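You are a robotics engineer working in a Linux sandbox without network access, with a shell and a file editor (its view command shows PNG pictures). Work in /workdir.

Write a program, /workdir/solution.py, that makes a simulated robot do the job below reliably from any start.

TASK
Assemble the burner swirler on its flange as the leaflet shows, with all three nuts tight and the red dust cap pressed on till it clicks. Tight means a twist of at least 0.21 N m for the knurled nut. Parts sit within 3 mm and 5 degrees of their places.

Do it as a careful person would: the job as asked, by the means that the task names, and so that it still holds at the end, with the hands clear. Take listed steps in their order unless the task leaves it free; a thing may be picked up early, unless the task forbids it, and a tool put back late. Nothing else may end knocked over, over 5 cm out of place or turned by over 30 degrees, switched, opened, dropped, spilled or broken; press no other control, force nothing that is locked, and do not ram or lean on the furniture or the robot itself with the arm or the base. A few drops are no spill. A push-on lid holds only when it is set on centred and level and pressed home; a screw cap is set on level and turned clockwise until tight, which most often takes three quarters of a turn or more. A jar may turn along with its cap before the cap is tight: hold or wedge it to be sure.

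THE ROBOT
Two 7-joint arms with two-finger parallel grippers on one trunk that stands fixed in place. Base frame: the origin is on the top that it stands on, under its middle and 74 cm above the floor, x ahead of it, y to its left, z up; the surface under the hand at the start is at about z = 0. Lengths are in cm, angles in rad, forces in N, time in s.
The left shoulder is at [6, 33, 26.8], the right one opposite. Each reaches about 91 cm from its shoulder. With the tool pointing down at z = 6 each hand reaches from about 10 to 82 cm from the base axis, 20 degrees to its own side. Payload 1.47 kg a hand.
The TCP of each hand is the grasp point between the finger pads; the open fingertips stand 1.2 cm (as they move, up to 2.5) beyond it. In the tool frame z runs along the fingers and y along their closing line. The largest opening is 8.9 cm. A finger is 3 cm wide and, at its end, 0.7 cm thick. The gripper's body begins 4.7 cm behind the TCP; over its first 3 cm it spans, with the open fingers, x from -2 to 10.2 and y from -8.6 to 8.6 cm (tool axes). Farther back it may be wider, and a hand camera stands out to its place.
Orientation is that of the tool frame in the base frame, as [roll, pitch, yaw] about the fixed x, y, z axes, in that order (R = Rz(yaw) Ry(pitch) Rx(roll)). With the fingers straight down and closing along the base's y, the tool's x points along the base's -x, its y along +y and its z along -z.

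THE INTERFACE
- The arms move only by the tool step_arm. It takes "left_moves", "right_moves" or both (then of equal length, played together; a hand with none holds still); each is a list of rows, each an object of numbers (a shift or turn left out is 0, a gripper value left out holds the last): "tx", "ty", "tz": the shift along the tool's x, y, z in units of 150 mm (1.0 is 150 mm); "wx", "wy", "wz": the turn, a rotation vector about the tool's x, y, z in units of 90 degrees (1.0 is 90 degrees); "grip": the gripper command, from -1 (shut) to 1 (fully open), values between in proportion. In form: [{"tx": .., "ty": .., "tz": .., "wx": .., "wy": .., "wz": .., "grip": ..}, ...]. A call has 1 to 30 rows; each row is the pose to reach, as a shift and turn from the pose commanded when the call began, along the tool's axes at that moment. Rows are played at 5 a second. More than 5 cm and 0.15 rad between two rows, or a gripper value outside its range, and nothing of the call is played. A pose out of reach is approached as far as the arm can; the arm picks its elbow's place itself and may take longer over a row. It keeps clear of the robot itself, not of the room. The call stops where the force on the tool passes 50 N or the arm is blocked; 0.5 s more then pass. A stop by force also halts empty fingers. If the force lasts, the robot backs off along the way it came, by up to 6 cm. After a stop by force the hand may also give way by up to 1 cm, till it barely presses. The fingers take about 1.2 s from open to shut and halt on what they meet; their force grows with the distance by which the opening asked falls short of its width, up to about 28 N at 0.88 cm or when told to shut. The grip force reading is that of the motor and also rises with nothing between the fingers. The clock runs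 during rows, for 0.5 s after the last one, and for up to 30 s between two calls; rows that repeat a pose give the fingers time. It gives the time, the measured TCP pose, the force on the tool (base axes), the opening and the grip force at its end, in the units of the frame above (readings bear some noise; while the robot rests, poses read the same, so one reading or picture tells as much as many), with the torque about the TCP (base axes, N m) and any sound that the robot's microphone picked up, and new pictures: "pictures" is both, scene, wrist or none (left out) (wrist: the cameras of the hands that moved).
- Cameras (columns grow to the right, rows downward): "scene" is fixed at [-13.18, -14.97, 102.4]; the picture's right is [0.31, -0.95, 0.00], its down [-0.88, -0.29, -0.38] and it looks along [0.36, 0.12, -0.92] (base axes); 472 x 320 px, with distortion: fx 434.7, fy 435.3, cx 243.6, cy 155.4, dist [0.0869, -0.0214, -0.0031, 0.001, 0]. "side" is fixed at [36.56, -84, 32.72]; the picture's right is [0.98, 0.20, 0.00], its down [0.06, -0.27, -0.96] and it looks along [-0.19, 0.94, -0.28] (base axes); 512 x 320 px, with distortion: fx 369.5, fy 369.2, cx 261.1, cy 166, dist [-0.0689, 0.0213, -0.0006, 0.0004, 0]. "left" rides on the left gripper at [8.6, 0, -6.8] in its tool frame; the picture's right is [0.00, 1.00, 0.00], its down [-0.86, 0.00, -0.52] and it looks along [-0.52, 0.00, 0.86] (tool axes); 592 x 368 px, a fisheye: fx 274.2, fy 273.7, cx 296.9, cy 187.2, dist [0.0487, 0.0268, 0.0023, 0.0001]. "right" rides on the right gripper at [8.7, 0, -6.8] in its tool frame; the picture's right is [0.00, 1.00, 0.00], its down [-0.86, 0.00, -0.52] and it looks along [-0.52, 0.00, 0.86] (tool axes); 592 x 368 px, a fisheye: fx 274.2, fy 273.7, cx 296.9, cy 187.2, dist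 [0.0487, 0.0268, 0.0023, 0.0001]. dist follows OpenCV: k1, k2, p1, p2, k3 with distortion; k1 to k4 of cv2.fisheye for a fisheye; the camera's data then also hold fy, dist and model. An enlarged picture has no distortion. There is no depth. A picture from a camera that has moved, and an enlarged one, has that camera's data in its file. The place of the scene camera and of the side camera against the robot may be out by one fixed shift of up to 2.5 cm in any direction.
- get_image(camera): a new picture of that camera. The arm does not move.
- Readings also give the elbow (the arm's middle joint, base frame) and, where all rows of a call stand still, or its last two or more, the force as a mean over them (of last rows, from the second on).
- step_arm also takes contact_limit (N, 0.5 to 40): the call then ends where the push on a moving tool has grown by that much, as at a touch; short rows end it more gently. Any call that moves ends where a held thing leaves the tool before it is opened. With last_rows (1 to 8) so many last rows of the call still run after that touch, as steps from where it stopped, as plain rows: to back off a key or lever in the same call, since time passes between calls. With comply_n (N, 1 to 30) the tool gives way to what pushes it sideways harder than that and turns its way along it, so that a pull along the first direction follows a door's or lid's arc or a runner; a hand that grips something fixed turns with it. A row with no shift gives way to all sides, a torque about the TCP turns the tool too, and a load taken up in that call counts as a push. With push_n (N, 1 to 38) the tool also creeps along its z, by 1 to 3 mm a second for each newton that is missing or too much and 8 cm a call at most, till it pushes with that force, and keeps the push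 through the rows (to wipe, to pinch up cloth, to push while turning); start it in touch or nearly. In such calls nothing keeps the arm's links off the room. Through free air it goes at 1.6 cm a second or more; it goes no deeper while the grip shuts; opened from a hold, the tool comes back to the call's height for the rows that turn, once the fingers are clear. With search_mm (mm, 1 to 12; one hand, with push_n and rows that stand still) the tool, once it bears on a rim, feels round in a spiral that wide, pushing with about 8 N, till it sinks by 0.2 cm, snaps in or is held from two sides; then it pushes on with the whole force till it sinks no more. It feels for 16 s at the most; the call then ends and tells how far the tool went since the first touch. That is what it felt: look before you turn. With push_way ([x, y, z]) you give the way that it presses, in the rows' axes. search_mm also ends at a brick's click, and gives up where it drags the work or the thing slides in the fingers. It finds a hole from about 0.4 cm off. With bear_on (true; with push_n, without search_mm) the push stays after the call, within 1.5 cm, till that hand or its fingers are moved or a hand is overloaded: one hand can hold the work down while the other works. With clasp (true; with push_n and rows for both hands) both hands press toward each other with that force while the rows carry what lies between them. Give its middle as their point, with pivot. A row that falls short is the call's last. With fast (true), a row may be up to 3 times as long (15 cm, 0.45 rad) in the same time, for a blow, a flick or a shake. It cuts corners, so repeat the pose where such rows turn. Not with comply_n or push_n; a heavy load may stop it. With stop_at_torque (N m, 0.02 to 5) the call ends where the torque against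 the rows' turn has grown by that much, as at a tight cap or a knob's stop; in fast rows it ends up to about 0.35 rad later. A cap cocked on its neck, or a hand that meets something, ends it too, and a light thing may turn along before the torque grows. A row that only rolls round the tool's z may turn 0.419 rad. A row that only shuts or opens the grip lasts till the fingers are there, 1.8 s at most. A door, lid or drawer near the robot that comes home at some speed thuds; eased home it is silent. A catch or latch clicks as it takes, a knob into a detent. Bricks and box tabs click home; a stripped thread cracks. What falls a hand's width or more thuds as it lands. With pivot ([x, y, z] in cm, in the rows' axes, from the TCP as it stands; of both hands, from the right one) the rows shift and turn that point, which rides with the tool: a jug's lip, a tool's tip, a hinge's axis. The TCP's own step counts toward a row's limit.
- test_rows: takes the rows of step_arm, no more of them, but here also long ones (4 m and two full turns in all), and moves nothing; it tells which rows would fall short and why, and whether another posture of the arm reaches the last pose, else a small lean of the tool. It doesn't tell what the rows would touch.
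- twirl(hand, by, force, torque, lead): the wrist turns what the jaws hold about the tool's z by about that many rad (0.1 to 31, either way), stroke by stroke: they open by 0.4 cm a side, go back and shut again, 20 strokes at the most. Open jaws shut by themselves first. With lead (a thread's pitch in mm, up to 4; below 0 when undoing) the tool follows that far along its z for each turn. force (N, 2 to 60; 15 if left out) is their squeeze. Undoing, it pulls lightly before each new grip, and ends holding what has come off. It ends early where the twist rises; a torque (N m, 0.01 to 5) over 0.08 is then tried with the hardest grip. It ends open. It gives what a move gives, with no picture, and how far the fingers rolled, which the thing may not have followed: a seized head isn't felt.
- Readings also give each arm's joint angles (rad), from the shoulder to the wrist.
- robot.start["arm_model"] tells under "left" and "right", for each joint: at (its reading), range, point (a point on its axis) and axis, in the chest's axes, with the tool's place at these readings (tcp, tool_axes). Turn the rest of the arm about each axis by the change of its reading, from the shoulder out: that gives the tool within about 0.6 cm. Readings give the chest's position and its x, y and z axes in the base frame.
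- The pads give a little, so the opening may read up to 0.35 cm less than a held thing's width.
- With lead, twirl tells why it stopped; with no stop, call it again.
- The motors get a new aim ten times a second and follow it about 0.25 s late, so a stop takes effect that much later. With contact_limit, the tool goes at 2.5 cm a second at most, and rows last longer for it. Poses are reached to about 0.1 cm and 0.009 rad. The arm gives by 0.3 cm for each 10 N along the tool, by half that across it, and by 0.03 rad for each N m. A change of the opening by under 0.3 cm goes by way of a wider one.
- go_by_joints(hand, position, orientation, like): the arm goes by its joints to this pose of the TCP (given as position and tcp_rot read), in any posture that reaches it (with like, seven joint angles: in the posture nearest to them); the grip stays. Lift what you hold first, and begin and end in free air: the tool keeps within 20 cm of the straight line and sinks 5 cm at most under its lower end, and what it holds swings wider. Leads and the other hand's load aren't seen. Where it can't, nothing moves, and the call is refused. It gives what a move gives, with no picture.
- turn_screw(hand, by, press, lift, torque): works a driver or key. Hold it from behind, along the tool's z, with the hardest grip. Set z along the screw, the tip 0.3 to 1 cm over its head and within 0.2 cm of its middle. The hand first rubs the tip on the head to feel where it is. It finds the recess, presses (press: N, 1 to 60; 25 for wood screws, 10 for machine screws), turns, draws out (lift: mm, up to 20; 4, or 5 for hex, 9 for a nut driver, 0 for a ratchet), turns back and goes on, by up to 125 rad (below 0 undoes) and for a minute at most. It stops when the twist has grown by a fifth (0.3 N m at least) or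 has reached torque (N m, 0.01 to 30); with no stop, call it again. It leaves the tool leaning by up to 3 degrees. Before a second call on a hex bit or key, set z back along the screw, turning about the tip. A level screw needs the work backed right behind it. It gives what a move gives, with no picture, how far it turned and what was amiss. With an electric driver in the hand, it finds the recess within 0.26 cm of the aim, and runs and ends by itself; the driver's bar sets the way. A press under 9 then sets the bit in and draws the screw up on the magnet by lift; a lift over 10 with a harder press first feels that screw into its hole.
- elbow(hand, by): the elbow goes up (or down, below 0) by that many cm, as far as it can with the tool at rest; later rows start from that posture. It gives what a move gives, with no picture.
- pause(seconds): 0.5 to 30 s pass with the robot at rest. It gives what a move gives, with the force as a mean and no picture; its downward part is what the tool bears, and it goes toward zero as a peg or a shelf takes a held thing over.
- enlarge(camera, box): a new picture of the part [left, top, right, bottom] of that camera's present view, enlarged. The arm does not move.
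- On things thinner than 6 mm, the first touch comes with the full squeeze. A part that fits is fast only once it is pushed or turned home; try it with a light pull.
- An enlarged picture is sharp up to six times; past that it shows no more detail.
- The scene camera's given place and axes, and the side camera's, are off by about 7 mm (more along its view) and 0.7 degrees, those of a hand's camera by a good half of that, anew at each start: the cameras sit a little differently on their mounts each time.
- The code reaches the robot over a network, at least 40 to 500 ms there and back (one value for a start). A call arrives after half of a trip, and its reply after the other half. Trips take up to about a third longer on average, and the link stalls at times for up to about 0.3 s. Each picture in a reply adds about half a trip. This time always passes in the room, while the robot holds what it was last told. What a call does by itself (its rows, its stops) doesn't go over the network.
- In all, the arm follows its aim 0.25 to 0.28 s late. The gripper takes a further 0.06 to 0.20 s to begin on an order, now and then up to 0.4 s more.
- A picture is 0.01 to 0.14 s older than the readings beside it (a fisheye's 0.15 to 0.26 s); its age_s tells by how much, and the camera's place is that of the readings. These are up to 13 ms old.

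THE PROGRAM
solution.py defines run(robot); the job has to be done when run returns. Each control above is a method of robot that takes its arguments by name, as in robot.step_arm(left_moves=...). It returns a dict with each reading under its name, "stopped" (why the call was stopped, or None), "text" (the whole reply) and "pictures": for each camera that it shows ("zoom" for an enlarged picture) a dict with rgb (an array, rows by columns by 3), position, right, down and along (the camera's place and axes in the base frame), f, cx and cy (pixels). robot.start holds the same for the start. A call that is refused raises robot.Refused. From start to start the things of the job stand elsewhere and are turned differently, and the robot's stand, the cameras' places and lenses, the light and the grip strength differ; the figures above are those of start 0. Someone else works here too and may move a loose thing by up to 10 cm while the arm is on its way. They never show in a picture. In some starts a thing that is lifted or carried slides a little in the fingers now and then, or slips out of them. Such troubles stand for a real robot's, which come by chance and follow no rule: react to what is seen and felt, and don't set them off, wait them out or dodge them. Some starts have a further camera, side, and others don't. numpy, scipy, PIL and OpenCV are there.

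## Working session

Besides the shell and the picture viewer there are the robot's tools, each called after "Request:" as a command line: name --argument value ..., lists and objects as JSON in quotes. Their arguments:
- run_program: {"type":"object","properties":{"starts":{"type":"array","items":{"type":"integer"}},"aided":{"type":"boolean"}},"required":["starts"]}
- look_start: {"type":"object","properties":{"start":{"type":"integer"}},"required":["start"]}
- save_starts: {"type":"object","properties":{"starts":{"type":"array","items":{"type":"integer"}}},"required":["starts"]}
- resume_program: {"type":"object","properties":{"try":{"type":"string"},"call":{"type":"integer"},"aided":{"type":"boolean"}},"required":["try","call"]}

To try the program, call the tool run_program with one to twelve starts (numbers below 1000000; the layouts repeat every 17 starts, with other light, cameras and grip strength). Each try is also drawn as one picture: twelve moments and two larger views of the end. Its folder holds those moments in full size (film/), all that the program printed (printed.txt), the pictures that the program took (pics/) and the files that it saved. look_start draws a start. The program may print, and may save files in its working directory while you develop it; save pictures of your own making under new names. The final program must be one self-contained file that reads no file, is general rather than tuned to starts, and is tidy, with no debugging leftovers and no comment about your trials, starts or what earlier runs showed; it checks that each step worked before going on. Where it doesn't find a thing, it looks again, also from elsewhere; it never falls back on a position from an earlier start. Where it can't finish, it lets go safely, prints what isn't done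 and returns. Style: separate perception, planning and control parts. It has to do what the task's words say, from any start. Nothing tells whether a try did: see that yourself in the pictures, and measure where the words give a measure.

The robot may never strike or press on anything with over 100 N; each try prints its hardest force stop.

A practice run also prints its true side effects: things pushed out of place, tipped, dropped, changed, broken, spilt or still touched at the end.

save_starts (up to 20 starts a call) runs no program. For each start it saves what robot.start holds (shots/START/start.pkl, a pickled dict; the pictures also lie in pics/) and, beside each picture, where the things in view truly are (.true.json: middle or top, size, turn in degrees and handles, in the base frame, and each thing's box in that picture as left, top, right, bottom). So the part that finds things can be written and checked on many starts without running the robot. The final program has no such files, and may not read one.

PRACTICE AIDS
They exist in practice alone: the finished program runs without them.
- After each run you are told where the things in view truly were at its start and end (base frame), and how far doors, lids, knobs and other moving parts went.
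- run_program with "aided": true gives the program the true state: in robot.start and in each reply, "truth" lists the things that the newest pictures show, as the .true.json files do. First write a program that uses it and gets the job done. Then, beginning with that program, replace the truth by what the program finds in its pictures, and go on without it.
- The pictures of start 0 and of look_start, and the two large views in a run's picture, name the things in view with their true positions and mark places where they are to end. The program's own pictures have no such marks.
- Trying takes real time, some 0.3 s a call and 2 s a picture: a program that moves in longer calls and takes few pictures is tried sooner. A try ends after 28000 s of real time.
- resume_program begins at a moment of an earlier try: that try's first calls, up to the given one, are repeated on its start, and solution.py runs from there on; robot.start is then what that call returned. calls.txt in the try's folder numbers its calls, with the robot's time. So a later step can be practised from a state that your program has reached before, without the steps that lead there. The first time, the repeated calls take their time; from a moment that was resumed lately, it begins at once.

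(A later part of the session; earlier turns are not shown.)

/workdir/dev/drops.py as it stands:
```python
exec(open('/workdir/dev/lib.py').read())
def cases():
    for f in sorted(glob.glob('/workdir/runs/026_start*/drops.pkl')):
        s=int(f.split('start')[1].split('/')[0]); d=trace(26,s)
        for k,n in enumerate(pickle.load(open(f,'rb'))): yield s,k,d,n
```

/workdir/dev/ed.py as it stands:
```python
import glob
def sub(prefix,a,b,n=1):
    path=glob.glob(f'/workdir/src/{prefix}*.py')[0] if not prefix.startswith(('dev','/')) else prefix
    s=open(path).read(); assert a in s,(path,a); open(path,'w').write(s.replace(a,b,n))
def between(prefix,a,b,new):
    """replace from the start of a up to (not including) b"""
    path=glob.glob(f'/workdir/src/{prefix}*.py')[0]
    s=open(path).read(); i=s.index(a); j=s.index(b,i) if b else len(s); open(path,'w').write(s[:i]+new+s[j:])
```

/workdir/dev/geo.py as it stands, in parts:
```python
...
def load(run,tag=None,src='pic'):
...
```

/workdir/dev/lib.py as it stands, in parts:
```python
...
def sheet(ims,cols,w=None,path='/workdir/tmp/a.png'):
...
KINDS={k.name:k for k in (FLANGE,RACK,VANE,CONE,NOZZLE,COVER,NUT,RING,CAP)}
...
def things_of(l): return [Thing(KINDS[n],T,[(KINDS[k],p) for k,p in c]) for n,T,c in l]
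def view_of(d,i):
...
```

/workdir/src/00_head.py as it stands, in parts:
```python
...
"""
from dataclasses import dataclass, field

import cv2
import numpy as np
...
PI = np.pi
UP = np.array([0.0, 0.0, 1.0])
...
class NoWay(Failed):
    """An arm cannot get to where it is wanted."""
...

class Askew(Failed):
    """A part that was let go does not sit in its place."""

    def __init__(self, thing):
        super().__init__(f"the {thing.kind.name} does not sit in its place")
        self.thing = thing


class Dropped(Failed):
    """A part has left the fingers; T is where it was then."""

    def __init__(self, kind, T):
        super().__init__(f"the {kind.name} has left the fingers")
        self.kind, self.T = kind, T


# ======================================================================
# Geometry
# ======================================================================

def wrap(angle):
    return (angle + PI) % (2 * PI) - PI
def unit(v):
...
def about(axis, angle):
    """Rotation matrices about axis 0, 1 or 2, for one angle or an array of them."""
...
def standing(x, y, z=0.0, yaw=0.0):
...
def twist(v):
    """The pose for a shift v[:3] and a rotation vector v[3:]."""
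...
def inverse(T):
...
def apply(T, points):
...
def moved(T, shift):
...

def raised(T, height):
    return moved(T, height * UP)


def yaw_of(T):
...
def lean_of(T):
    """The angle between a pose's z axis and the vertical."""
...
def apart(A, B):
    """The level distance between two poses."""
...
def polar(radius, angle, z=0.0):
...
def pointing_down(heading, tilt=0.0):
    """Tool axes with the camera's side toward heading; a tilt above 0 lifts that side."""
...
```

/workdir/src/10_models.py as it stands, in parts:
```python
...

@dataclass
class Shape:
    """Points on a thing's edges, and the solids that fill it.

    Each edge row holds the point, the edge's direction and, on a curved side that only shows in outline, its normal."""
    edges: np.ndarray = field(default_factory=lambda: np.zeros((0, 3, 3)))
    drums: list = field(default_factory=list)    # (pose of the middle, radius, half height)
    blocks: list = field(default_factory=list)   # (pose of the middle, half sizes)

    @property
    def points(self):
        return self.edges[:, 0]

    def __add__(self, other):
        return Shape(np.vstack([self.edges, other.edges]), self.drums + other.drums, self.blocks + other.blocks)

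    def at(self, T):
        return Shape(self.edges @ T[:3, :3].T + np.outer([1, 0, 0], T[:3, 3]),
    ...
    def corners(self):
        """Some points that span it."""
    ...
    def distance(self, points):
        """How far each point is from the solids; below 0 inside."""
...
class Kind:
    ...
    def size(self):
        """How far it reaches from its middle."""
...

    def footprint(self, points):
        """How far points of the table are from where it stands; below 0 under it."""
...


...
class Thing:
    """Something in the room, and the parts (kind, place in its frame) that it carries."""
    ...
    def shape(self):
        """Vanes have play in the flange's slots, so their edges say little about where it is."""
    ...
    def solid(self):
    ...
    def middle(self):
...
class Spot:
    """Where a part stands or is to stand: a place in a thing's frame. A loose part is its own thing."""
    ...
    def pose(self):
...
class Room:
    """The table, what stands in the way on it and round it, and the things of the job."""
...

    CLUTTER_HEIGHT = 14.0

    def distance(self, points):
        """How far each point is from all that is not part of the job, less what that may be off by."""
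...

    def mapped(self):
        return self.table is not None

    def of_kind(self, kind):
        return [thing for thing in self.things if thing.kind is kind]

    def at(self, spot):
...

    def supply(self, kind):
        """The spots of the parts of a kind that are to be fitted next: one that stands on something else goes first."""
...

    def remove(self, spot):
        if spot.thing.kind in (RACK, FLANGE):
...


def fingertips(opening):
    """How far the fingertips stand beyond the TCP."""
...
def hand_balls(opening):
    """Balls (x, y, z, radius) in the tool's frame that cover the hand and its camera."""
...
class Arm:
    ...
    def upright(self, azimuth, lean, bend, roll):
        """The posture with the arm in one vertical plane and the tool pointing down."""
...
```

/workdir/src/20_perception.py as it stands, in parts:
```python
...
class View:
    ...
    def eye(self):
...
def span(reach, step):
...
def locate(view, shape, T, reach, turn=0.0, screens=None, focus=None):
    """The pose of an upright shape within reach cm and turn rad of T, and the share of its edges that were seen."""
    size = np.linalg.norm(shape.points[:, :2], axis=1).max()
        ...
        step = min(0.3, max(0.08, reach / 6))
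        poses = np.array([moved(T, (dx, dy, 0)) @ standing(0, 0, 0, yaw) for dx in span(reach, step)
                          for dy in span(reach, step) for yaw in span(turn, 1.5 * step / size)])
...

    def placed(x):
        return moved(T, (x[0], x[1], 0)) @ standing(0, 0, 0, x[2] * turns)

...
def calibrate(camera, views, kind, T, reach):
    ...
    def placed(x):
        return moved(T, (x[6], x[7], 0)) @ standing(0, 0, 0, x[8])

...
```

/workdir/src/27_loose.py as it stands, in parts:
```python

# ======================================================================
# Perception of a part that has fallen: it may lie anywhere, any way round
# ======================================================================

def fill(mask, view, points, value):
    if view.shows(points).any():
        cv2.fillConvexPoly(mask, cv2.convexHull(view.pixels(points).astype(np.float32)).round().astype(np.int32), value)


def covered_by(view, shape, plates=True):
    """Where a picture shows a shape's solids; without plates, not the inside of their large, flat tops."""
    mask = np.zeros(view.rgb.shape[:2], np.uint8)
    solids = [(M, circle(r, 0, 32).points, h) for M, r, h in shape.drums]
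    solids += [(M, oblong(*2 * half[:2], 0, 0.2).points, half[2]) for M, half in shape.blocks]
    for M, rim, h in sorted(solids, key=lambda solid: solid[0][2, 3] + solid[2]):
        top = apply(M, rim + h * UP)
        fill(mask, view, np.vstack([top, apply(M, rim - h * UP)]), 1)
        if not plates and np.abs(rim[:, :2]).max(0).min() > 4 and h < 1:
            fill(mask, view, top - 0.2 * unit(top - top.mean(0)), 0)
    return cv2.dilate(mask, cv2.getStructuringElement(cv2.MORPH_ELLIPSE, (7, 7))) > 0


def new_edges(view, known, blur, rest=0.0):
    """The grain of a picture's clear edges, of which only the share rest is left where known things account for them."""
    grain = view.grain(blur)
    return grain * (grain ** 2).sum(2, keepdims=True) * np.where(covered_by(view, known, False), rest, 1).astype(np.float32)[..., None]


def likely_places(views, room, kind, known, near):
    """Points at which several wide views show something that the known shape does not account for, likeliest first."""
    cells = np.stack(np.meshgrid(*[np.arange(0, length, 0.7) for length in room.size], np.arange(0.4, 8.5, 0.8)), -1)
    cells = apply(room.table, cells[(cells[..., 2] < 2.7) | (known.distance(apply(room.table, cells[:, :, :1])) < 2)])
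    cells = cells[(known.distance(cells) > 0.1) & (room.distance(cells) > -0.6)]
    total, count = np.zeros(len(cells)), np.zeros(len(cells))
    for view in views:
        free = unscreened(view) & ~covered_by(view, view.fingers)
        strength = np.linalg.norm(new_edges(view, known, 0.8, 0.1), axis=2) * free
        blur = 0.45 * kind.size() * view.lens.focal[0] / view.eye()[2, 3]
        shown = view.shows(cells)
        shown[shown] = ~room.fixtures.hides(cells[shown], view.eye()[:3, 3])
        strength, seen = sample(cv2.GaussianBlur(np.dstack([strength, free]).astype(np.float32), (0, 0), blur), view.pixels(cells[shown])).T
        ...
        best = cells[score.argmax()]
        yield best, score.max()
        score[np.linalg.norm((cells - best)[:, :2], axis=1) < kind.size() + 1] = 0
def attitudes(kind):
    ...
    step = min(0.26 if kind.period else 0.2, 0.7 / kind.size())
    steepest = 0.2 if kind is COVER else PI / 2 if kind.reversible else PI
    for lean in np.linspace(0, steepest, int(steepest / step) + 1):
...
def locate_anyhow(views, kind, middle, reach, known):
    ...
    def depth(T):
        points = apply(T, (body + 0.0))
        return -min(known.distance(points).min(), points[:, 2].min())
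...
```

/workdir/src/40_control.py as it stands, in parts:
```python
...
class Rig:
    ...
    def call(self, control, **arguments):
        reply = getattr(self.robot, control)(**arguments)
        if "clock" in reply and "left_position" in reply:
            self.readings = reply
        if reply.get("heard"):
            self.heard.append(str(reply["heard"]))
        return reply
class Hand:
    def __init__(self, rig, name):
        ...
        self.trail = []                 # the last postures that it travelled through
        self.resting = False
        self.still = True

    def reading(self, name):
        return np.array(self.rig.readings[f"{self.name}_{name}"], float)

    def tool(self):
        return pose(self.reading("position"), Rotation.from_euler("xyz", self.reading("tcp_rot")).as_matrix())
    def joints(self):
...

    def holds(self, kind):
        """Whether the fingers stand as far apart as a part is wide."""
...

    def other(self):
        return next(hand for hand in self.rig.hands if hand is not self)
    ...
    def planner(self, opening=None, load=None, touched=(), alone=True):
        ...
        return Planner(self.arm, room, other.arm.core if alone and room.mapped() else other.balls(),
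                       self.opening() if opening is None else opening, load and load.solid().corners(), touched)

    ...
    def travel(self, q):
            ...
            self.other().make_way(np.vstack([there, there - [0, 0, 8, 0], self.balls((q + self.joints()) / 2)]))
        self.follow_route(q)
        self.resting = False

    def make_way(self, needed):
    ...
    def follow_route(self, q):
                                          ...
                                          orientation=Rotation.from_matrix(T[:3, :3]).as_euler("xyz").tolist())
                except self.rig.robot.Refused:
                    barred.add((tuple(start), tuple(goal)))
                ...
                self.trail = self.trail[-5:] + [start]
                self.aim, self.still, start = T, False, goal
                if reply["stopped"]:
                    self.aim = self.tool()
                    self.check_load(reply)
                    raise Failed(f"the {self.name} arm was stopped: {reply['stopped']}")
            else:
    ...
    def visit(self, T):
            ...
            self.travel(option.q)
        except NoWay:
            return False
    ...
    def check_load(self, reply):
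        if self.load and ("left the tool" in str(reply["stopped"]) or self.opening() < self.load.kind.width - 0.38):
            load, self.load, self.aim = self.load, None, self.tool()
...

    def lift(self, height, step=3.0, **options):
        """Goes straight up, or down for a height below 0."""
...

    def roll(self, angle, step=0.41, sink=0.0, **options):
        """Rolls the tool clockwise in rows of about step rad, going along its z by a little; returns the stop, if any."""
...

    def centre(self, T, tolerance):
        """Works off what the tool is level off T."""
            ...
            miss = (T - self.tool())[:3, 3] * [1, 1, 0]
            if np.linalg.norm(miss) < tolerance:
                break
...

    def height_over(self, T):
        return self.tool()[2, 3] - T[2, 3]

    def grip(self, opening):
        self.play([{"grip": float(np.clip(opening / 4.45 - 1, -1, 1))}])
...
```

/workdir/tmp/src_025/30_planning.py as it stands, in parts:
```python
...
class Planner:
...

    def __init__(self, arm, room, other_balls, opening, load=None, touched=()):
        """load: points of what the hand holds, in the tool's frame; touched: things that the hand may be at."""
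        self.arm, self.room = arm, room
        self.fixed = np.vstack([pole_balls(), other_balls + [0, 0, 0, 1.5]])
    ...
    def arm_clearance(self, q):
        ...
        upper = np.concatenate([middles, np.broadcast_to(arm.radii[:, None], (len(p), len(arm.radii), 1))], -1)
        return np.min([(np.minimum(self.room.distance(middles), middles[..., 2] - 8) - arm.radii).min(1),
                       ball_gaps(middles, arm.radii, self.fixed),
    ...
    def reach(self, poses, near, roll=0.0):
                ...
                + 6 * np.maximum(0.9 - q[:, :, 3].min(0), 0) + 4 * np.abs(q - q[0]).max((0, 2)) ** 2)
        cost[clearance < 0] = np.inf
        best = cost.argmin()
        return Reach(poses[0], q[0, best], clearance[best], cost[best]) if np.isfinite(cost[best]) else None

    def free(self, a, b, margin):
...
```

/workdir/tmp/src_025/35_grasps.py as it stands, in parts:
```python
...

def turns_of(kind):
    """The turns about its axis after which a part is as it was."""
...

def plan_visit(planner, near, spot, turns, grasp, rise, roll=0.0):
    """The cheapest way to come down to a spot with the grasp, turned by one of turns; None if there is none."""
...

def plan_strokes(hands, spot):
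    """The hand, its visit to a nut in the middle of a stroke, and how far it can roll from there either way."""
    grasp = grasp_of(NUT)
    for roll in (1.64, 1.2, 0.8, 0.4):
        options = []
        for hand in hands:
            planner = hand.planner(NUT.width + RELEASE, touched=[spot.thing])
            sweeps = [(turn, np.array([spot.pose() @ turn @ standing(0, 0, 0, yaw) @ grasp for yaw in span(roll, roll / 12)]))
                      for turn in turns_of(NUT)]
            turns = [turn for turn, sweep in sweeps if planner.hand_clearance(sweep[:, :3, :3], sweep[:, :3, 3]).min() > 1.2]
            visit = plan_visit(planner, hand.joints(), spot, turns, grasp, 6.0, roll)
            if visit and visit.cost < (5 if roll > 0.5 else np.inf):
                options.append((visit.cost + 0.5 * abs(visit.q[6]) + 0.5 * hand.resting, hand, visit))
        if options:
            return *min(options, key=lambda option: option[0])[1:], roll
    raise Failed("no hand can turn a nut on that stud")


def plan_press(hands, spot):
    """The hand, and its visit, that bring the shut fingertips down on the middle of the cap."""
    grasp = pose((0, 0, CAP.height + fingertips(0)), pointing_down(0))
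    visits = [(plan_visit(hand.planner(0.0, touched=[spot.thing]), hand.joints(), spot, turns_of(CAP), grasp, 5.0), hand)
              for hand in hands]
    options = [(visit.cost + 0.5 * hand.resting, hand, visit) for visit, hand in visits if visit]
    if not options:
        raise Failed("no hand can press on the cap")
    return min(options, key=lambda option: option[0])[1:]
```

```bash
cd /workdir; cp -r src tmp/src_026b; cat > tmp/e1.py <<'E'
exec(open('/workdir/dev/ed.py').read())
# ---- head
between('00','class Askew','# =====','''class Askew(Failed):
    """A part that was let go does not sit in its place; thing is the part as it lies."""

    def __init__(self, thing):
        super().__init__(f"the {thing.kind.name} does not sit in its place")
        self.thing = thing


class Lost(Failed):
    """A part has left the fingers or its place; T is where it was last known to be."""

    def __init__(self, kind, T):
        super().__init__(f"the {kind.name} is gone from the fingers or its place")
        self.kind, self.T = kind, T


class BadHold(Failed):
    """The held part cannot be fitted as it lies in the fingers."""


''')
sub('00','from dataclasses import dataclass, field\n','from dataclasses import dataclass, field\nfrom itertools import islice\n')
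# ---- models
sub('10','''    def footprint(self, points):''','''    def core(self):
        """Points between the pads wherever these have a hold on it."""
        sides = (np.linspace(-1.5, 1.5, 7), (-0.2, 0.2)) if self is VANE else (0, 0)
        return np.stack(np.meshgrid(*sides, np.linspace(*self.waist, 9)), -1).reshape(-1, 3)

    def footprint(self, points):''')
between('10','    def supply(self, kind):','    def remove(self','''    def supplies(self, kind):
        """The spots of the parts of a kind, in groups that go in turn: first those that lie on something else."""
        loose = [Spot(thing) for thing in self.of_kind(kind)]
        racked = [Spot(rack, place) for rack in self.of_kind(RACK) for held, place in rack.carries if held is kind]
        on_top = [spot for spot in loose if len(self.at(spot)) > 1]
        return [spots for spots in (on_top, [spot for spot in loose if spot not in on_top], racked) if spots]

''')
sub('10','''        return [thing for thing in self.things
                if thing is spot.thing or thing.kind.footprint(apply(inverse(thing.T), spot.pose()[:3, 3])) < 1.2]''',
'''        middle = apply(spot.pose(), spot.thing.kind.height / 2 * UP * (spot.thing.kind.width > 0))
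        return [thing for thing in self.things
                if thing is spot.thing or thing.kind.footprint(apply(inverse(thing.T), middle)) < 2.0]''')
# ---- perception: turn about the vertical
sub('20','''    """The pose of an upright shape within reach cm and turn rad of T, and the share of its edges that were seen."""''',
'''    """The pose of a shape, shifted level by reach cm and turned by turn rad at most from T; and the share of its edges seen."""''')
sub('20','moved(T, (dx, dy, 0)) @ standing(0, 0, 0, yaw) for dx','slid(T, dx, dy, yaw) for dx')
sub('20','return moved(T, (x[0], x[1], 0)) @ standing(0, 0, 0, x[2] * turns)','return slid(T, x[0], x[1], x[2] * turns)')
sub('20','return moved(T, (x[6], x[7], 0)) @ standing(0, 0, 0, x[8])','return slid(T, *x[6:])')
sub('00','def raised(','''def slid(T, dx, dy, yaw):
    """A pose shifted level, and turned about the vertical."""
    return pose(T[:3, 3] + (dx, dy, 0), about(2, yaw) @ T[:3, :3])


def raised(''')
sub('27','yield best, score.max()','yield best')
sub('27','(body + 0.0)','body')
sub('27','steepest = 0.2 if kind is COVER','steepest = 0.3 if kind is COVER')
# ---- planner
sub('30','''    def __init__(self, arm, room, other_balls, opening, load=None, touched=()):
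        """load: points of what the hand holds, in the tool's frame; touched: things that the hand may be at."""
        self.arm, self.room = arm, room''','''    def __init__(self, arm, room, other_balls, opening, load=None, touched=(), shunned=()):
        """load: points of what the hand holds, in the tool's frame; touched: things that the hand may be at;
        shunned: postures that have failed."""
        self.arm, self.room, self.shunned = arm, room, shunned''')
sub('30','''        return np.min([(np.minimum(self.room.distance(middles), middles[..., 2] - 8) - arm.radii).min(1),''',
'''        return np.min([(np.minimum(self.room.distance(middles), self.room.headroom(middles)) - arm.radii).min(1),''')
sub('10','''    def mapped(self):''','''    def headroom(self, points):
        """How far each point is from the table and from the space that the things of the job may take up on it."""
        over = points[..., 2] - self.THINGS_HEIGHT
        if not self.things:
            return over
        beside = np.min([np.linalg.norm(points[..., :2] - thing.T[:2, 3], axis=-1) - thing.kind.radius - 3
                         for thing in self.things], 0)
        return np.minimum(points[..., 2] - 1.5, np.where(beside > 0, np.hypot(beside, np.maximum(over, 0)), over))

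    def mapped(self):''')
sub('10','''    CLUTTER_HEIGHT = 14.0
''','''    CLUTTER_HEIGHT = 14.0
    THINGS_HEIGHT = 8.0
''')
sub('30','''        cost[clearance < 0] = np.inf
''','''        cost[clearance < 0] = np.inf
        for posture in self.shunned:
            cost[np.abs(q[0] - posture).max(1) < 0.4] = np.inf
''')
E
python3 tmp/e1.py; grep -n "Dropped\|supply" src/*.py | cut -c1-90
```

```text
src/40_control.py:131:            raise Dropped(load.kind, self.aim @ load.T)
src/60_skills.py:139:        raise Dropped(kind, expected)
src/70_job.py:23:                if not rig.room.supply(kind):
src/70_job.py:25:                hand, pick, _ = plan_transfer(rig.hands, kind, rig.room.s
src/70_job.py:35:        except Dropped as trouble:
```

```bash
cd /workdir; cat > tmp/e2.py <<'E'
exec(open('/workdir/dev/ed.py').read())
sub('10','''        middle = apply(spot.pose(), spot.thing.kind.height / 2 * UP * (spot.thing.kind.width > 0))
''','')
sub('10','apply(inverse(thing.T), middle)) < 2.0]','apply(inverse(thing.T), spot.pose()[:3, 3])) < 2.0]')
between('35','@dataclass\nclass Visit','def turns_of','''@dataclass
class Visit:
    """How a hand comes down to a spot: the tool's pose on the part, turned; and the posture rise cm back along way."""
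    hand: "Hand"
    spot: Spot
    turn: np.ndarray
    grasp: np.ndarray
    rise: float
    way: np.ndarray
    q: np.ndarray
    cost: float

    def tool(self, height=0.0):
        return moved(self.spot.pose() @ self.turn @ self.grasp, height * self.way)


''')
between('35','def plan_visit','def plan_strokes','''def way_up(closing):
    """The steepest direction in which fingers that close along a line slide off a part."""
    return unit(UP - closing[2] * closing)


def plan_visit(hand, planner, spot, turns, grasp, rise, roll=0.0, slanted=False):
    """The cheapest way to come down to a spot with the grasp, turned by one of turns; None if there is none.

    slanted: the hand does not come straight down but along the sides of a part that leans."""
    options = []
    for turn in turns:
        T = spot.pose() @ turn @ grasp
        way = way_up(T[:3, 1]) if slanted else UP
        reach = (way[2] > 0.65 and T[2, 2] < -0.25
                 and planner.reach([moved(T, rise * share * way) for share in (1, 0.5, 0.2, 0)], hand.joints(), roll))
        if reach:
            options.append(Visit(hand, spot, turn, grasp, rise, way, reach.q, reach.cost + 0.01 * apart(T, pose(hand.arm.shoulder))))
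    return cheapest(options)


def plan_pick(hand, kind, spots, grasp):
    return cheapest(plan_visit(hand, hand.planner(kind.width + kind.play, touched=hand.rig.room.at(spot)), spot,
                               turns_of(kind), grasp, kind.height - kind.tips + 5, slanted=True) for spot in spots)


def plan_put(hand, load, spots):
    """load: the part, with its pose in the tool's frame."""
    return cheapest(plan_visit(hand, hand.planner(load.kind.width + RELEASE, load, [spot.thing]), spot,
                               turns_of(load.kind), inverse(load.T), OVER_FLANGE - spot.pose()[2, 3]) for spot in spots)


def plan_transfer(hands, kind, sources, seats):
    """The visit to one of sources from which a part is most safely brought to one of seats. Tilting costs extra."""
    best, lowest = None, np.inf
    sides = np.arange(4) * PI / 6 if kind is COVER else [0.0]
    for tilt in sorted({*TILTS, *-TILTS}, key=abs):
        for hand in hands:
            extra = 14 * abs(tilt) + 0.5 * hand.resting
            for side in sides:
                grasp = standing(0, 0, 0, side) @ grasp_of(kind, tilt)
                pick = extra < lowest and plan_pick(hand, kind, sources, grasp)
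                put = pick and extra + pick.cost < lowest and plan_put(hand, Thing(kind, inverse(grasp)), seats)
                if put and extra + pick.cost + put.cost < lowest:
                    best, lowest = pick, extra + pick.cost + put.cost
    return best


''')
between('35','def plan_strokes','',
'''def plan_strokes(hands, spot):
    """The visit to a nut in the middle of a stroke, and how far the hand can roll from there either way."""
    grasp = grasp_of(NUT)
    for roll in (1.64, 1.2, 0.8, 0.4):
        visits = []
        for hand in hands:
            planner = hand.planner(NUT.width + RELEASE, touched=[spot.thing])
            sweeps = [(turn, np.array([spot.pose() @ turn @ standing(0, 0, 0, yaw) @ grasp for yaw in span(roll, roll / 12)]))
                      for turn in turns_of(NUT)]
            turns = [turn for turn, sweep in sweeps if planner.hand_clearance(sweep[:, :3, :3], sweep[:, :3, 3]).min() > 1.2]
            visit = plan_visit(hand, planner, spot, turns, grasp, 6.15, roll)
            if visit and visit.cost < (5 if roll > 0.5 else np.inf):
                visits.append(visit)
        if visits:
            return min(visits, key=lambda visit: visit.cost + 0.5 * abs(visit.q[6]) + 0.5 * visit.hand.resting), roll
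    raise NoWay("no hand can turn a nut on that stud")


def plan_press(hands, spot):
    """The visit that brings the shut fingertips down on the middle of the cap."""
    grasp = pose((0, 0, CAP.height + fingertips(0)), pointing_down(0))
    visits = [plan_visit(hand, hand.planner(0.0, touched=[spot.thing]), spot, turns_of(CAP), grasp, 5.0) for hand in hands]
    if not any(visits):
        raise NoWay("no hand can press on the cap")
    return min(filter(None, visits), key=lambda visit: visit.cost + 0.5 * visit.hand.resting)
''')
open('/workdir/src/37_regrasps.py','w').write('''

# ======================================================================
# Planning: taking a part up as it lies and setting it down, so that it can be taken properly
# ======================================================================

PITCHES = np.radians(np.arange(-35, 71, 7.5))   # the tilts of the tool that keep the hand off the table
QUARTER_TURN = 25.0                             # the cost of each quarter turn that a part is still off upright


def closing_lines(kind, T):
    """The directions in a part's frame along which the fingers can close on it."""
    if kind is VANE:
        return [*np.eye(3), *-np.eye(3)]
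    return list(polar(1, np.arctan2(T[2, 1], T[2, 0]) + np.arange(16) * PI / 8))


def grasps_on(kind, T, line, pitch):
    """Poses of the tool, in its frame, that close along a line on a part at T; and how far within the pads they hold it."""
    width, closing = kind.width_along(line), T[:3, :3] @ line
    way = way_up(closing)
    level = np.cross(way, closing)
    R = np.stack([level, closing, -way], 1) @ about(1, pitch)
    tips = apply(T, kind.height / 2 * UP) + np.array([a * level + h * way for a in span(2.7, 0.3) for h in span(2.4, 0.3)])
    lowest = 0.08 + 1.5 * abs(R[2, 0]) + (width + kind.play + 1.4) / 2 * abs(closing[2])
    tips = np.unique((tips + np.maximum(lowest - tips[:, 2:], 0) / way[2] * way).round(3), axis=0)
    x, _, z = np.moveaxis((apply(T, kind.core()) - tips[:, None]) @ R, -1, 0)
    bites = np.min([1.5 - np.abs(x), -z, z + 3.5], 0).max(1)
    firm = bites > (0.22 if kind is VANE else 0.4)
    return np.array([inverse(T) @ pose(tip - fingertips(width) * R[:, 2], R) for tip in tips[firm]]), bites[firm]


def rests(kind, line):
    """The poses in which a part rests on the table with a closing line level, each with its quarter turns off upright."""
    first = UP if abs(line[2]) < 0.7 else np.array([1.0, 0, 0])
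    found = []
    for quarter in range(4):
        R = about(1, quarter * PI / 2) @ np.array([np.cross(first, line), -line, first])
        quarters = round(lean_of(R) / (PI / 2)) % (2 if kind.reversible else 4)
        if kind is not COVER or not quarters:
            found.append((quarters, pose((*-R[:2, 2] * kind.height / 2, -(kind.shape.points @ R[2]).min()), R)))
    return sorted(found, key=lambda rest: rest[0])


def pitch_of(T):
    return np.arctan2(T[..., 2, 0], -T[..., 2, 2])


def strain(pitch):
    """The cost of working with the tool tilted."""
    return 2.5 * (pitch - 0.2) ** 2


def off_table(tools, opening):
    """Whether the hand is clear of the table, and not tilted too far, at each of a stack of tool poses."""
    balls = hand_balls(opening)
    heights = tools[:, 2, 3:] + tools[:, 2, :3] @ balls[:, :3].T - balls[:, 3] - 0.3 * (balls[:, 3] > 1)
    return (heights.min(1) > 0.05) & (pitch_of(tools) > PITCHES[0] - 0.1) & (pitch_of(tools) < PITCHES[-1] + 0.1)


def free_places(hand, kind):
    """Points of the table with room all round, at which a hand works with ease; the best first."""
    rig, room = hand.rig, hand.rig.room
    cells = apply(room.table, [(x, y, 0) for x in np.arange(9, room.size[0] - 8, 3.0) for y in np.arange(9, room.size[1] - 8, 3.0)])
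    gaps = np.min([room.distance(cells) - 4]
                  + [thing.kind.footprint(apply(inverse(thing.T), cells)) - 2 * (thing.kind.height > 3.5) for thing in room.things]
                  + [foot.kind.footprint(cells - foot.T[:3, 3]) - 9 for foot in rig.feet], 0) - kind.size()
    cost = np.abs(np.linalg.norm((cells - hand.arm.shoulder)[:, :2], axis=1) - 42) / 6 - np.minimum(gaps, 9)
    return cells[gaps > 1.5][np.argsort(cost[gaps > 1.5])]


def plan_laying(hand, load, rest):
    """The visit that sets a part down on a free place in the pose rest; one that lies can be stood up from there."""
    kind, grasp = load.kind, inverse(load.T)
    planner = hand.planner(kind.width_along(grasp[:3, 1]) + RELEASE, load)
    places = np.array([standing(x, y, 0.2, yaw) @ rest for x, y, _ in free_places(hand, kind)[:60] for yaw in np.arange(12) * PI / 6])
    if not len(places):
        return None
    tools = places @ grasp
    clearance = np.minimum(planner.hand_clearance(tools[:, :3, :3], tools[:, :3, 3]), planner.AMPLE)
    visits = []
    for T in places[np.argsort(-clearance, kind="stable")[:(clearance > 1).sum()][:240]]:
        visit = plan_visit(hand, planner, Spot(Thing(kind, raised(T, -0.2))), [pose()], grasp, kind.size() + 6)
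        stand_up = pose(T[:3, 3] * [1, 1, 0] + 3.5 * UP, pointing_down(np.arctan2(T[1, 2], T[0, 2]), PITCHES[1]))
        if visit and (abs(T[2, 2]) > 0.5 or hand.planner(5.0).reach([stand_up], hand.joints())):
            visits.append(visit)
        if len(visits) > 11:
            break
    return cheapest(visits)


def plan_set_down(hand, load):
    """The visit that sets a held part down on the table as near to upright as its hold allows."""
    kind, grasp = load.kind, inverse(load.T)
    line = np.eye(3)[np.abs(grasp[:3, 1]).argmax()] * np.sign(grasp[:3, 1]) if kind is VANE else unit(grasp[:3, 1] * [1, 1, 0])
    for _, rest in rests(kind, line):
        if off_table(raised(rest @ grasp, 0.15)[None], kind.width_along(line) + RELEASE)[0]:
            if visit := plan_laying(hand, load, rest):
                return visit
    raise NoWay(f"the {hand.name} hand finds no place to set the {kind.name} down")


def holds_for_regrasp(hand, kind, spot):
    """For each way to close on a part and to set it down after: (cost, grasp, rest, how far the part stands up between the fingers)."""
    T = spot.pose()
    for line in closing_lines(kind, T):
        way, width = way_up(T[:3, :3] @ line), kind.width_along(line)
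        planner = hand.planner(width + kind.play, touched=hand.rig.room.at(spot))
        for pitch in PITCHES if way[2] > 0.65 else ():
            grasps, bites = grasps_on(kind, T, line, pitch)
            if not len(grasps):
                continue
            tools = T @ grasps
            clearance = np.min([planner.hand_clearance(tools[:, :3, :3], tools[:, :3, 3] + h * way) for h in (0, 1, 2.5)], 0)
            costs = 1.5 / bites + np.maximum(planner.AMPLE - clearance, 0) ** 2 + strain(pitch)
            for quarters, rest in rests(kind, line):
                usable = np.flatnonzero((clearance > 0.3) & off_table(rest @ grasps, width + RELEASE))
                if len(usable):
                    best = usable[costs[usable].argmin()]
                    corner = apply(tools[best], [(x, 0, fingertips(width)) for x in (-1.5, 1.5)]) @ way
                    yield (QUARTER_TURN * quarters + costs[best] + strain(pitch_of(rest @ grasps[best])), grasps[best], rest,
                           (apply(T, kind.shape.points) @ way).max() - corner.min())


def plan_regrasp(hands, kind, spot):
    """The visit that takes a part up so that it can be set down nearest to upright; None if there is none."""
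    holds = sorted(((*hold, hand) for hand in hands for hold in holds_for_regrasp(hand, kind, spot)), key=lambda hold: hold[0])
    best, lowest, layings = None, np.inf, {}
    for cost, grasp, rest, depth, hand in holds:
        if cost + 1 > lowest:
            break
        planner = hand.planner(kind.width_along(grasp[:3, 1]) + kind.play, touched=hand.rig.room.at(spot))
        pick = plan_visit(hand, planner, spot, [pose()], grasp, depth + 5, slanted=True)
        if pick and cost + pick.cost < lowest:
            alike = (hand, round(lean_of(rest)), round(pitch_of(rest @ grasp) / 0.13))
            if alike not in layings:
                layings[alike] = plan_laying(hand, Thing(kind, inverse(grasp)), rest)
            if layings[alike] and cost + pick.cost + layings[alike].cost < lowest:
                best, lowest = pick, cost + pick.cost + layings[alike].cost
    return best
''')
sub('10','''    def core(self):''','''    def width_along(self, line):
        """How far apart the pads stand when they close on it along a line of its frame."""
        return (3.2, 0.5, 4.0)[np.abs(line).argmax()] if self is VANE else self.width

    def core(self):''')
# ---- control
sub('40','''        reply = getattr(self.robot, control)(**arguments)
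''','''        try:
            reply = getattr(self.robot, control)(**arguments)
        except self.robot.Refused as refusal:
            raise NoWay(f"{control} was refused: {refusal}") from None
''')
sub('40','''        self.resting = False
        self.still = True

    def reading''','''        self.shunned = []               # postures that have failed with the part at hand
        self.resting = False
        self.still = True

    def reading''')
between('40','    def holds(self','    def other(','''    def holds(self, width):
        """Whether the fingers stand as far apart as a part is wide."""
        return -0.38 < self.opening() - width < 0.3

    def load_width(self):
        return self.load.kind.width_along(self.load.T[1, :3])

''')
sub('40','''load and load.solid().corners(), touched)''','''load and load.solid().corners(), touched, self.shunned)''')
sub('40','''        self.follow_route(q)
        self.resting = False
''','''        self.resting = False
        try:
            self.follow_route(q)
        except NoWay:
            self.shunned.append(q)
            raise
''')
sub('40','except self.rig.robot.Refused:','except NoWay:')
sub('40','self.opening() < self.load.kind.width - 0.38','self.opening() < self.load_width() - 0.38')
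sub('40','raise Dropped(','raise Lost(')
sub('40','''                self.aim, self.still, start = T, False, goal
                if reply["stopped"]:
                    self.aim = self.tool()
                    self.check_load(reply)
                    raise''','''                self.aim, self.still, start = self.tool() if reply["stopped"] else T, False, goal
                self.check_load(reply)
                if reply["stopped"]:
                    raise''')
between('40','    def lift(self','    def roll(','''    def lift(self, height, step=3.0, way=UP, **options):
        """Goes straight up, or down for a height below 0."""
        return self.move(moved(self.aim, height * way), step, **options)

''')
between('40','    def centre(self','            if np.linalg.norm(miss) < tol','''    def centre(self, T, tolerance, way=UP):
        """Works off what the tool is off the line that leads along way through T."""
        for _ in range(2):
            self.settle()
            miss = (T - self.tool())[:3, 3] + self.height_over(T, way) * way
''')
between('40','    def height_over','    def grip(','''    def height_over(self, T, way=UP):
        return (self.tool() - T)[:3, 3] @ way

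''')
E
python3 tmp/e2.py; cat > dev/t_regrasp.py <<'E'
exec(open('/workdir/dev/drops.py').read())
GT={}
for f in glob.glob('/workdir/tmp/loose_exact*.pkl'): GT.update(pickle.load(open(f,'rb')))
class FakeRobot: pass
def rig_of(d,S=None):
    S=S or d['states'][0]; r=FakeRobot(); r.start=d['start']; rig=Rig(r); rig.readings=S['readings']
    rig.room=Room(S['table'],S['size'],Shape(drums=S['fixtures'][0],blocks=S['fixtures'][1]),S['clutter'],things_of(S['things']))
    return rig
def simulate(rig,thing):
    kind,room=thing.kind,rig.room; F=room.of_kind(FLANGE)[0]; out=''
    seats=[Spot(F,p) for p in dict(STEPS)[kind] if not any(k is kind and apart(a,p)<.1 for k,a in F.carries)]
    for _ in range(4):
        v=plan_transfer(rig.hands,kind,[Spot(thing)],seats)
        if v and v.cost<5: return out+' T%s(%.0f c%.0f)'%(v.hand.name[0],np.degrees(pitch_of(v.tool())),v.cost)
        if v: out+=' [awkward %.0f]'%v.cost
        v=plan_regrasp(rig.hands,kind,Spot(thing))
        if not v: return out+' NONE'
        room.things.remove(thing); w=plan_set_down(v.hand,Thing(kind,inverse(v.grasp)))
        thing=w.spot.thing; 
        if kind.reversible and thing.T[2,2]<-.5: thing.T=thing.T@pose(kind.height*UP,about(0,PI))
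        room.things.append(thing)
        out+=' %s w%.1f %.0f>%.0f c%.0f,%.0f L%.0f;'%(v.hand.name[0],kind.width_along(v.grasp[:3,1]),np.degrees(pitch_of(v.tool())),np.degrees(pitch_of(w.tool())),v.cost,w.cost,np.degrees(lean_of(thing.T)))
    return out+' ENDLESS'
if __name__=='__main__':
  last=None
  for s,k,d,n in cases():
    if s!=last: found=[]; last=s
    if not n['close'] or sys.argv[1:] and not any(x in (n['kind'].split()[-1],f'{s}.{k}',str(s)) for x in sys.argv[1:]): continue
    kind=KINDS[n['kind']]; rig=rig_of(d); vs=view_of(d,n['wide'][0])
    rig.room.things=[t for t in vs.things if t.T[2,3]==0 and all(np.linalg.norm(t.middle()-f.middle())>.5 for f in found)]
    th=Thing(kind,come_to_rest(kind,GT[s,k])); found.append(th); rig.room.things.append(th); t0=time.time()
    print(f'{s}.{k}',kind.name.split()[-1],'z%.1f L%.0f'%(th.middle()[2],np.degrees(lean_of(th.T))),simulate(rig,th),'%.0fs'%(time.time()-t0),flush=True)
E
cat >> src/27_loose.py <<'E'


def come_to_rest(kind, T):
    """A pose that is all but square to the table, or all but on it, made quite so."""
    up = unit(np.where(np.abs(T[2, :3]) < 0.15 / kind.size(), 0, T[2, :3]))
    pivot = pose(apply(T, kind.height / 2 * UP))
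    T = pivot @ twist([0, 0, 0, *np.cross(T[:3, :3] @ up, UP)]) @ inverse(pivot) @ T
    lowest = apply(T, kind.shape.points)[:, 2].min()
    return raised(T, -lowest) if lowest < 0.25 else T
E
export OMP_NUM_THREADS=1; ls runs | grep 026 | tr '\n' ' '; timeout 500 python3 dev/t_regrasp.py 21 22
```

```text
026_start18 026_start20 026_start21 026_start22 026_start24 026_start26 026_start27 026_start28 026_start29 026_start30 026_start31 026_start32 21.0 cone z1.6 L0  Tr(0 c1) 1s
21.1 nozzle z1.0 L90  l w2.0 -28>62 c8,1 L0; Tl(0 c2) 4s
21.3 cap z0.7 L180  r w5.2 63>-27 c2,1 L90; Tl(62 c2) 9s
21.4 vane z3.6 L90  l w0.5 -28>62 c1,1 L0; Tl(0 c2) 22s
21.5 vane z1.9 L90  r w3.2 -20>70 c1,2 L0; Tr(0 c2) 11s
21.6 vane z2.2 L66  l w3.2 32>-33 c2,1 L0; Tl(0 c2) 8s
22.0 cone z3.4 L108  r w3.4 2>20 c1,1 L90; r w3.4 55>-35 c3,1 L0; Tr(0 c1) 28s
22.1 nozzle z1.0 L90  l w2.0 -35>55 c1,1 L0; Tl(0 c1) 4s
22.3 cap z0.8 L0  Tl(-0 c1) 0s
22.4 vane z1.6 L90  l w0.5 -28>-117 c1,1 L0; Tl(-0 c2) 15s
22.5 vane z2.0 L90  r w3.2 -27>-117 c1,1 L0; Tr(0 c2) 12s
22.6 vane z4.0 L0  Tl(-12 c3) 0s
```

```bash
cd /workdir; export OMP_NUM_THREADS=1; (timeout 570 python3 dev/t_regrasp.py 18 20 24 26 27 > tmp/r1.txt 2>&1 & timeout 570 python3 dev/t_regrasp.py 28 29 30 31 32 > tmp/r2.txt 2>&1; wait); cat tmp/r1.txt tmp/r2.txt | cut -c1-150
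```

```text
18.0 cone z1.7 L90  l w3.4 -35>55 c1,1 L0; Tl(0 c1) 7s
18.1 nozzle z1.0 L90  l w2.0 -27>62 c2,2 L0; Tl(0 c1) 4s
18.3 cap z0.8 L0  Tr(-20 c1) 2s
18.4 vane z2.0 L0  Tr(0 c1) 0s
18.5 vane z3.3 L90  [awkward 9] l w0.5 -35>55 c1,1 L0; Tl(0 c2) 24s
18.6 vane z0.3 L90  l w3.2 -28>-117 c2,1 L0; Tl(0 c2) 3s
20.0 cone z1.7 L106  l w3.4 10>-6 c2,1 L90; l w3.4 -35>55 c11,1 L0; Tl(0 c1) 14s
20.1 nut z1.4 L90  r w2.7 -27>62 c1,2 L0; Tr(0 c1) 7s
20.3 vane z0.3 L90  NONE 2s
20.4 vane z3.0 L0  Tr(0 c1) 0s
20.5 vane z2.2 L90  l w3.2 -27>62 c1,1 L0; Tl(0 c1) 12s
24.0 nozzle z1.0 L90  l w2.0 -35>55 c2,1 L0; Tl(0 c1) 4s
24.2 cap z0.8 L0  Tl(-0 c1) 1s
24.3 vane z2.1 L66  r w3.2 -20>46 c1,1 L0; Tr(0 c2) 11s
26.0 cone z1.7 L106  l w3.4 18>1 c2,1 L90; l w3.4 -28>63 c2,2 L0; Tl(0 c1) 13s
26.2 cap z0.8 L0  [awkward 7] l w5.2 -20>-20 c2,2 L0; Tl(0 c1) 9s
26.3 vane z0.9 L90  r w4.0 10>-17 c1,1 L90; r w3.2 55>-35 c1,1 L0; Tl(0 c1) 11s
26.4 vane z1.9 L90  r w3.2 -27>-117 c1,1 L0; Tr(0 c2) 15s
26.5 vane z2.2 L90  l w3.2 -28>62 c1,2 L0; Tl(0 c1) 12s
27.0 cone z1.7 L105  l w3.4 3>19 c1,1 L90; l w3.4 63>-27 c2,1 L0; Tl(0 c2) 17s
27.1 nozzle z1.9 L90  l w2.0 -28>62 c1,1 L0; Tl(0 c1) 8s
27.2 nut z0.8 L180  l w2.7 17>17 c1,1 L180; l w2.7 2>3 c1,1 L180; l w2.7 2>3 c1,1 L180; l w2.7 2>3 c1,1 L180; ENDLESS 23s
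27.3 cap z0.8 L0  Tr(0 c2) 0s
27.4 vane z3.2 L0  Tl(-0 c1) 0s
27.5 vane z1.2 L66  r w3.2 -12>54 c1,1 L0; Tr(0 c2) 7s
27.6 vane z3.5 L63  Tl(43 c2) 0s
28.0 cone z1.6 L0  Tl(0 c1) 1s
28.1 nozzle z1.0 L90  r w2.0 -35>55 c4,2 L0; Tl(0 c2) 5s
28.2 nut z0.8 L0  Tl(-0 c1) 1s
28.4 vane z0.3 L90  l w3.2 -20>-110 c3,4 L0; Tl(-0 c1) 5s
28.5 vane z3.0 L0  r w3.2 18>18 c1,1 L0; Tr(0 c2) 25s
28.6 vane z2.2 L90  l w3.2 -35>-125 c1,1 L0; Tl(0 c2) 12s
29.0 cone z1.6 L0  Tr(-0 c3) 1s
29.1 nozzle z1.0 L90  r w2.0 -35>55 c5,1 L0; Tr(0 c1) 5s
29.2 nut z0.8 L180  l w2.7 2>3 c1,1 L180; r w2.7 2>3 c1,1 L180; r w2.7 2>3 c1,1 L180; r w2.7 2>3 c1,1 L180; ENDLESS 36s
29.3 vane z4.0 L0  Tr(-0 c2) 0s
29.4 vane z2.9 L79  r w0.5 -20>59 c1,1 L0; Tl(0 c1) 20s
29.5 vane z1.6 L90  l w0.5 -35>-125 c5,1 L0; Tl(-0 c1) 11s
31.0 cone z1.6 L0  Tl(-0 c2) 1s
31.1 nozzle z1.0 L90  l w2.0 -5>-5 c1,1 L90; l w2.0 55>-35 c4,2 L0; Tl(-12 c1) 8s
31.2 nut z0.8 L0  Tr(0 c1) 1s
31.3 cap z0.8 L0  [awkward 6] r w5.2 55>55 c3,2 L0; Tr(0 c1) 7s
32.0 cone z3.4 L96  r w3.4 10>16 c1,1 L90; r w3.4 -35>55 c2,2 L0; Tr(0 c1) 29s
32.2 cap z0.8 L0  Tl(-0 c1) 1s
32.3 vane z3.2 L0  l w0.5 32>33 c1,1 L0; Tl(0 c1) 19s
32.4 vane z3.0 L0  Tr(0 c1) 0s
32.5 vane z1.6 L90  l w0.5 -20>70 c1,3 L0; Tl(0 c1) 8s
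```

```bash
cd /workdir; cat > tmp/e3.py <<'E'
exec(open('/workdir/dev/ed.py').read())
between('37','def rests(','def pitch_of','''def rests(kind, line):
    """The poses in which a part can be let go on the table with a closing line level, each with its angle off upright."""
    first = UP if abs(line[2]) < 0.7 else np.array([1.0, 0, 0])
    rights_itself = kind in (CONE, NUT, CAP)
    found = []
    for angle in np.radians([0] if kind is COVER else [0, 90, 180, 270] + [15, -15] * rights_itself):
        R = about(1, angle) @ np.array([np.cross(first, line), -line, first])
        off = min(lean_of(R), PI - lean_of(R)) if kind.reversible else lean_of(R)
        found.append((off, pose((*-R[:2, 2] * kind.height / 2, -(kind.shape.points @ R[2]).min()), R)))
    return sorted(found, key=lambda rest: rest[0])


''')
sub('37','''QUARTER_TURN = 25.0                             # the cost of each quarter turn that a part is still off upright
''','')
between('37','def off_table','def free_places','''def shortfall(tools, opening):
    """How far the table keeps the hand from coming down to each of a stack of tool poses."""
    balls, pitch = hand_balls(opening), pitch_of(tools)
    heights = tools[..., 2, 3:] + tools[..., 2, :3] @ balls[:, :3].T - balls[:, 3] - 0.3 * (balls[:, 3] > 1)
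    return np.where((pitch > PITCHES[0] - 0.1) & (pitch < PITCHES[-1] + 0.1), np.maximum(0.08 - heights.min(-1), 0), 9)


''')
sub('37','standing(x, y, 0.2, yaw)','standing(x, y, 0, yaw)')
sub('37','Spot(Thing(kind, raised(T, -0.2)))','Spot(Thing(kind, T))')
between('37','    for _, rest in rests(kind, line):\n        if off_table','    raise NoWay','''    for off, rest in rests(kind, line):
        gap = shortfall(rest @ grasp, kind.width_along(line) + RELEASE)
        if gap < 0.3 + 0.4 * (off > 1) and (visit := plan_laying(hand, load, raised(rest, gap))):
            return visit
''')
between('37','            for quarters, rest in rests','def plan_regrasp','''            for off, rest in rests(kind, line):
                gaps = shortfall(rest @ grasps, width + RELEASE)
                usable = np.flatnonzero((clearance > 0.3) & (gaps < 0.01 + 0.45 * (off > 1)))
                if len(usable):
                    best = usable[(costs + 8 * gaps)[usable].argmin()]
                    corners = apply(tools[best], [(x, 0, fingertips(width)) for x in (-1.5, 1.5)])
                    yield (16 * off + costs[best] + 8 * gaps[best] + strain(pitch_of(rest @ grasps[best])), grasps[best],
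                           raised(rest, gaps[best]), (apply(T, kind.shape.points) @ way).max() - (corners @ way).min())


''')
sub('37','round(lean_of(rest))','round(lean_of(rest) / 0.2)')
sub('dev/t_regrasp.py','''        thing=w.spot.thing; 
''','''        thing=Thing(kind,w.spot.thing.T); lean=lean_of(thing.T)
        if lean<.4: thing.T=standing(*thing.T[:2,3],0,yaw_of(thing.T))
        thing.T=raised(thing.T,-apply(thing.T,kind.shape.points)[:,2].min())
''')
sub('dev/t_regrasp.py','np.degrees(lean_of(thing.T)))\n    return','np.degrees(lean))\n    return')
E
python3 tmp/e3.py; export OMP_NUM_THREADS=1; (timeout 500 python3 dev/t_regrasp.py 27.2 29.2 20.0 > tmp/r1.txt 2>&1 & timeout 500 python3 dev/t_regrasp.py 26.0 27.0 22.0 21.3 > tmp/r2.txt 2>&1; wait); cat tmp/r1.txt tmp/r2.txt | cut -c1-150
cat > tmp/v.py <<'E'
exec(open('/workdir/dev/drops.py').read())
ims=[]
for s,k,d,n in cases():
    if (s,k)==(20,3):
        print(n['centre'],n['where']); ims+=[view_of(d,i).rgb.astype(np.uint8) for i in n['close'][:2]+n['wide'][:1]]
sheet(ims,3,w=380)
E
python3 tmp/v.py
```

```text
20.0 cone z1.7 L106  l w3.4 -27>64 c5,2 L15; Tl(0 c1) 6s
27.2 nut z0.8 L180  r w2.7 63>-27 c4,1 L90; l w2.7 -12>63 c10,1 L15; Tl(0 c1) 10s
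29.2 nut z0.8 L180  l w2.7 63>-27 c1,1 L90; l w2.7 -28>63 c2,1 L0; Tl(0 c1) 16s
21.3 cap z0.7 L180  r w5.2 63>-27 c2,1 L90; Tl(62 c2) 10s
22.0 cone z3.4 L108  l w3.4 -28>65 c1,1 L15; Tl(0 c2) 25s
26.0 cone z1.7 L106  l w3.4 18>1 c2,1 L90; l w3.4 -28>63 c2,2 L0; Tl(0 c1) 13s
27.0 cone z1.7 L105  l w3.4 55>-35 c2,1 L15; Tl(0 c1) 8s
[43.2 36.6  0.3] way
```

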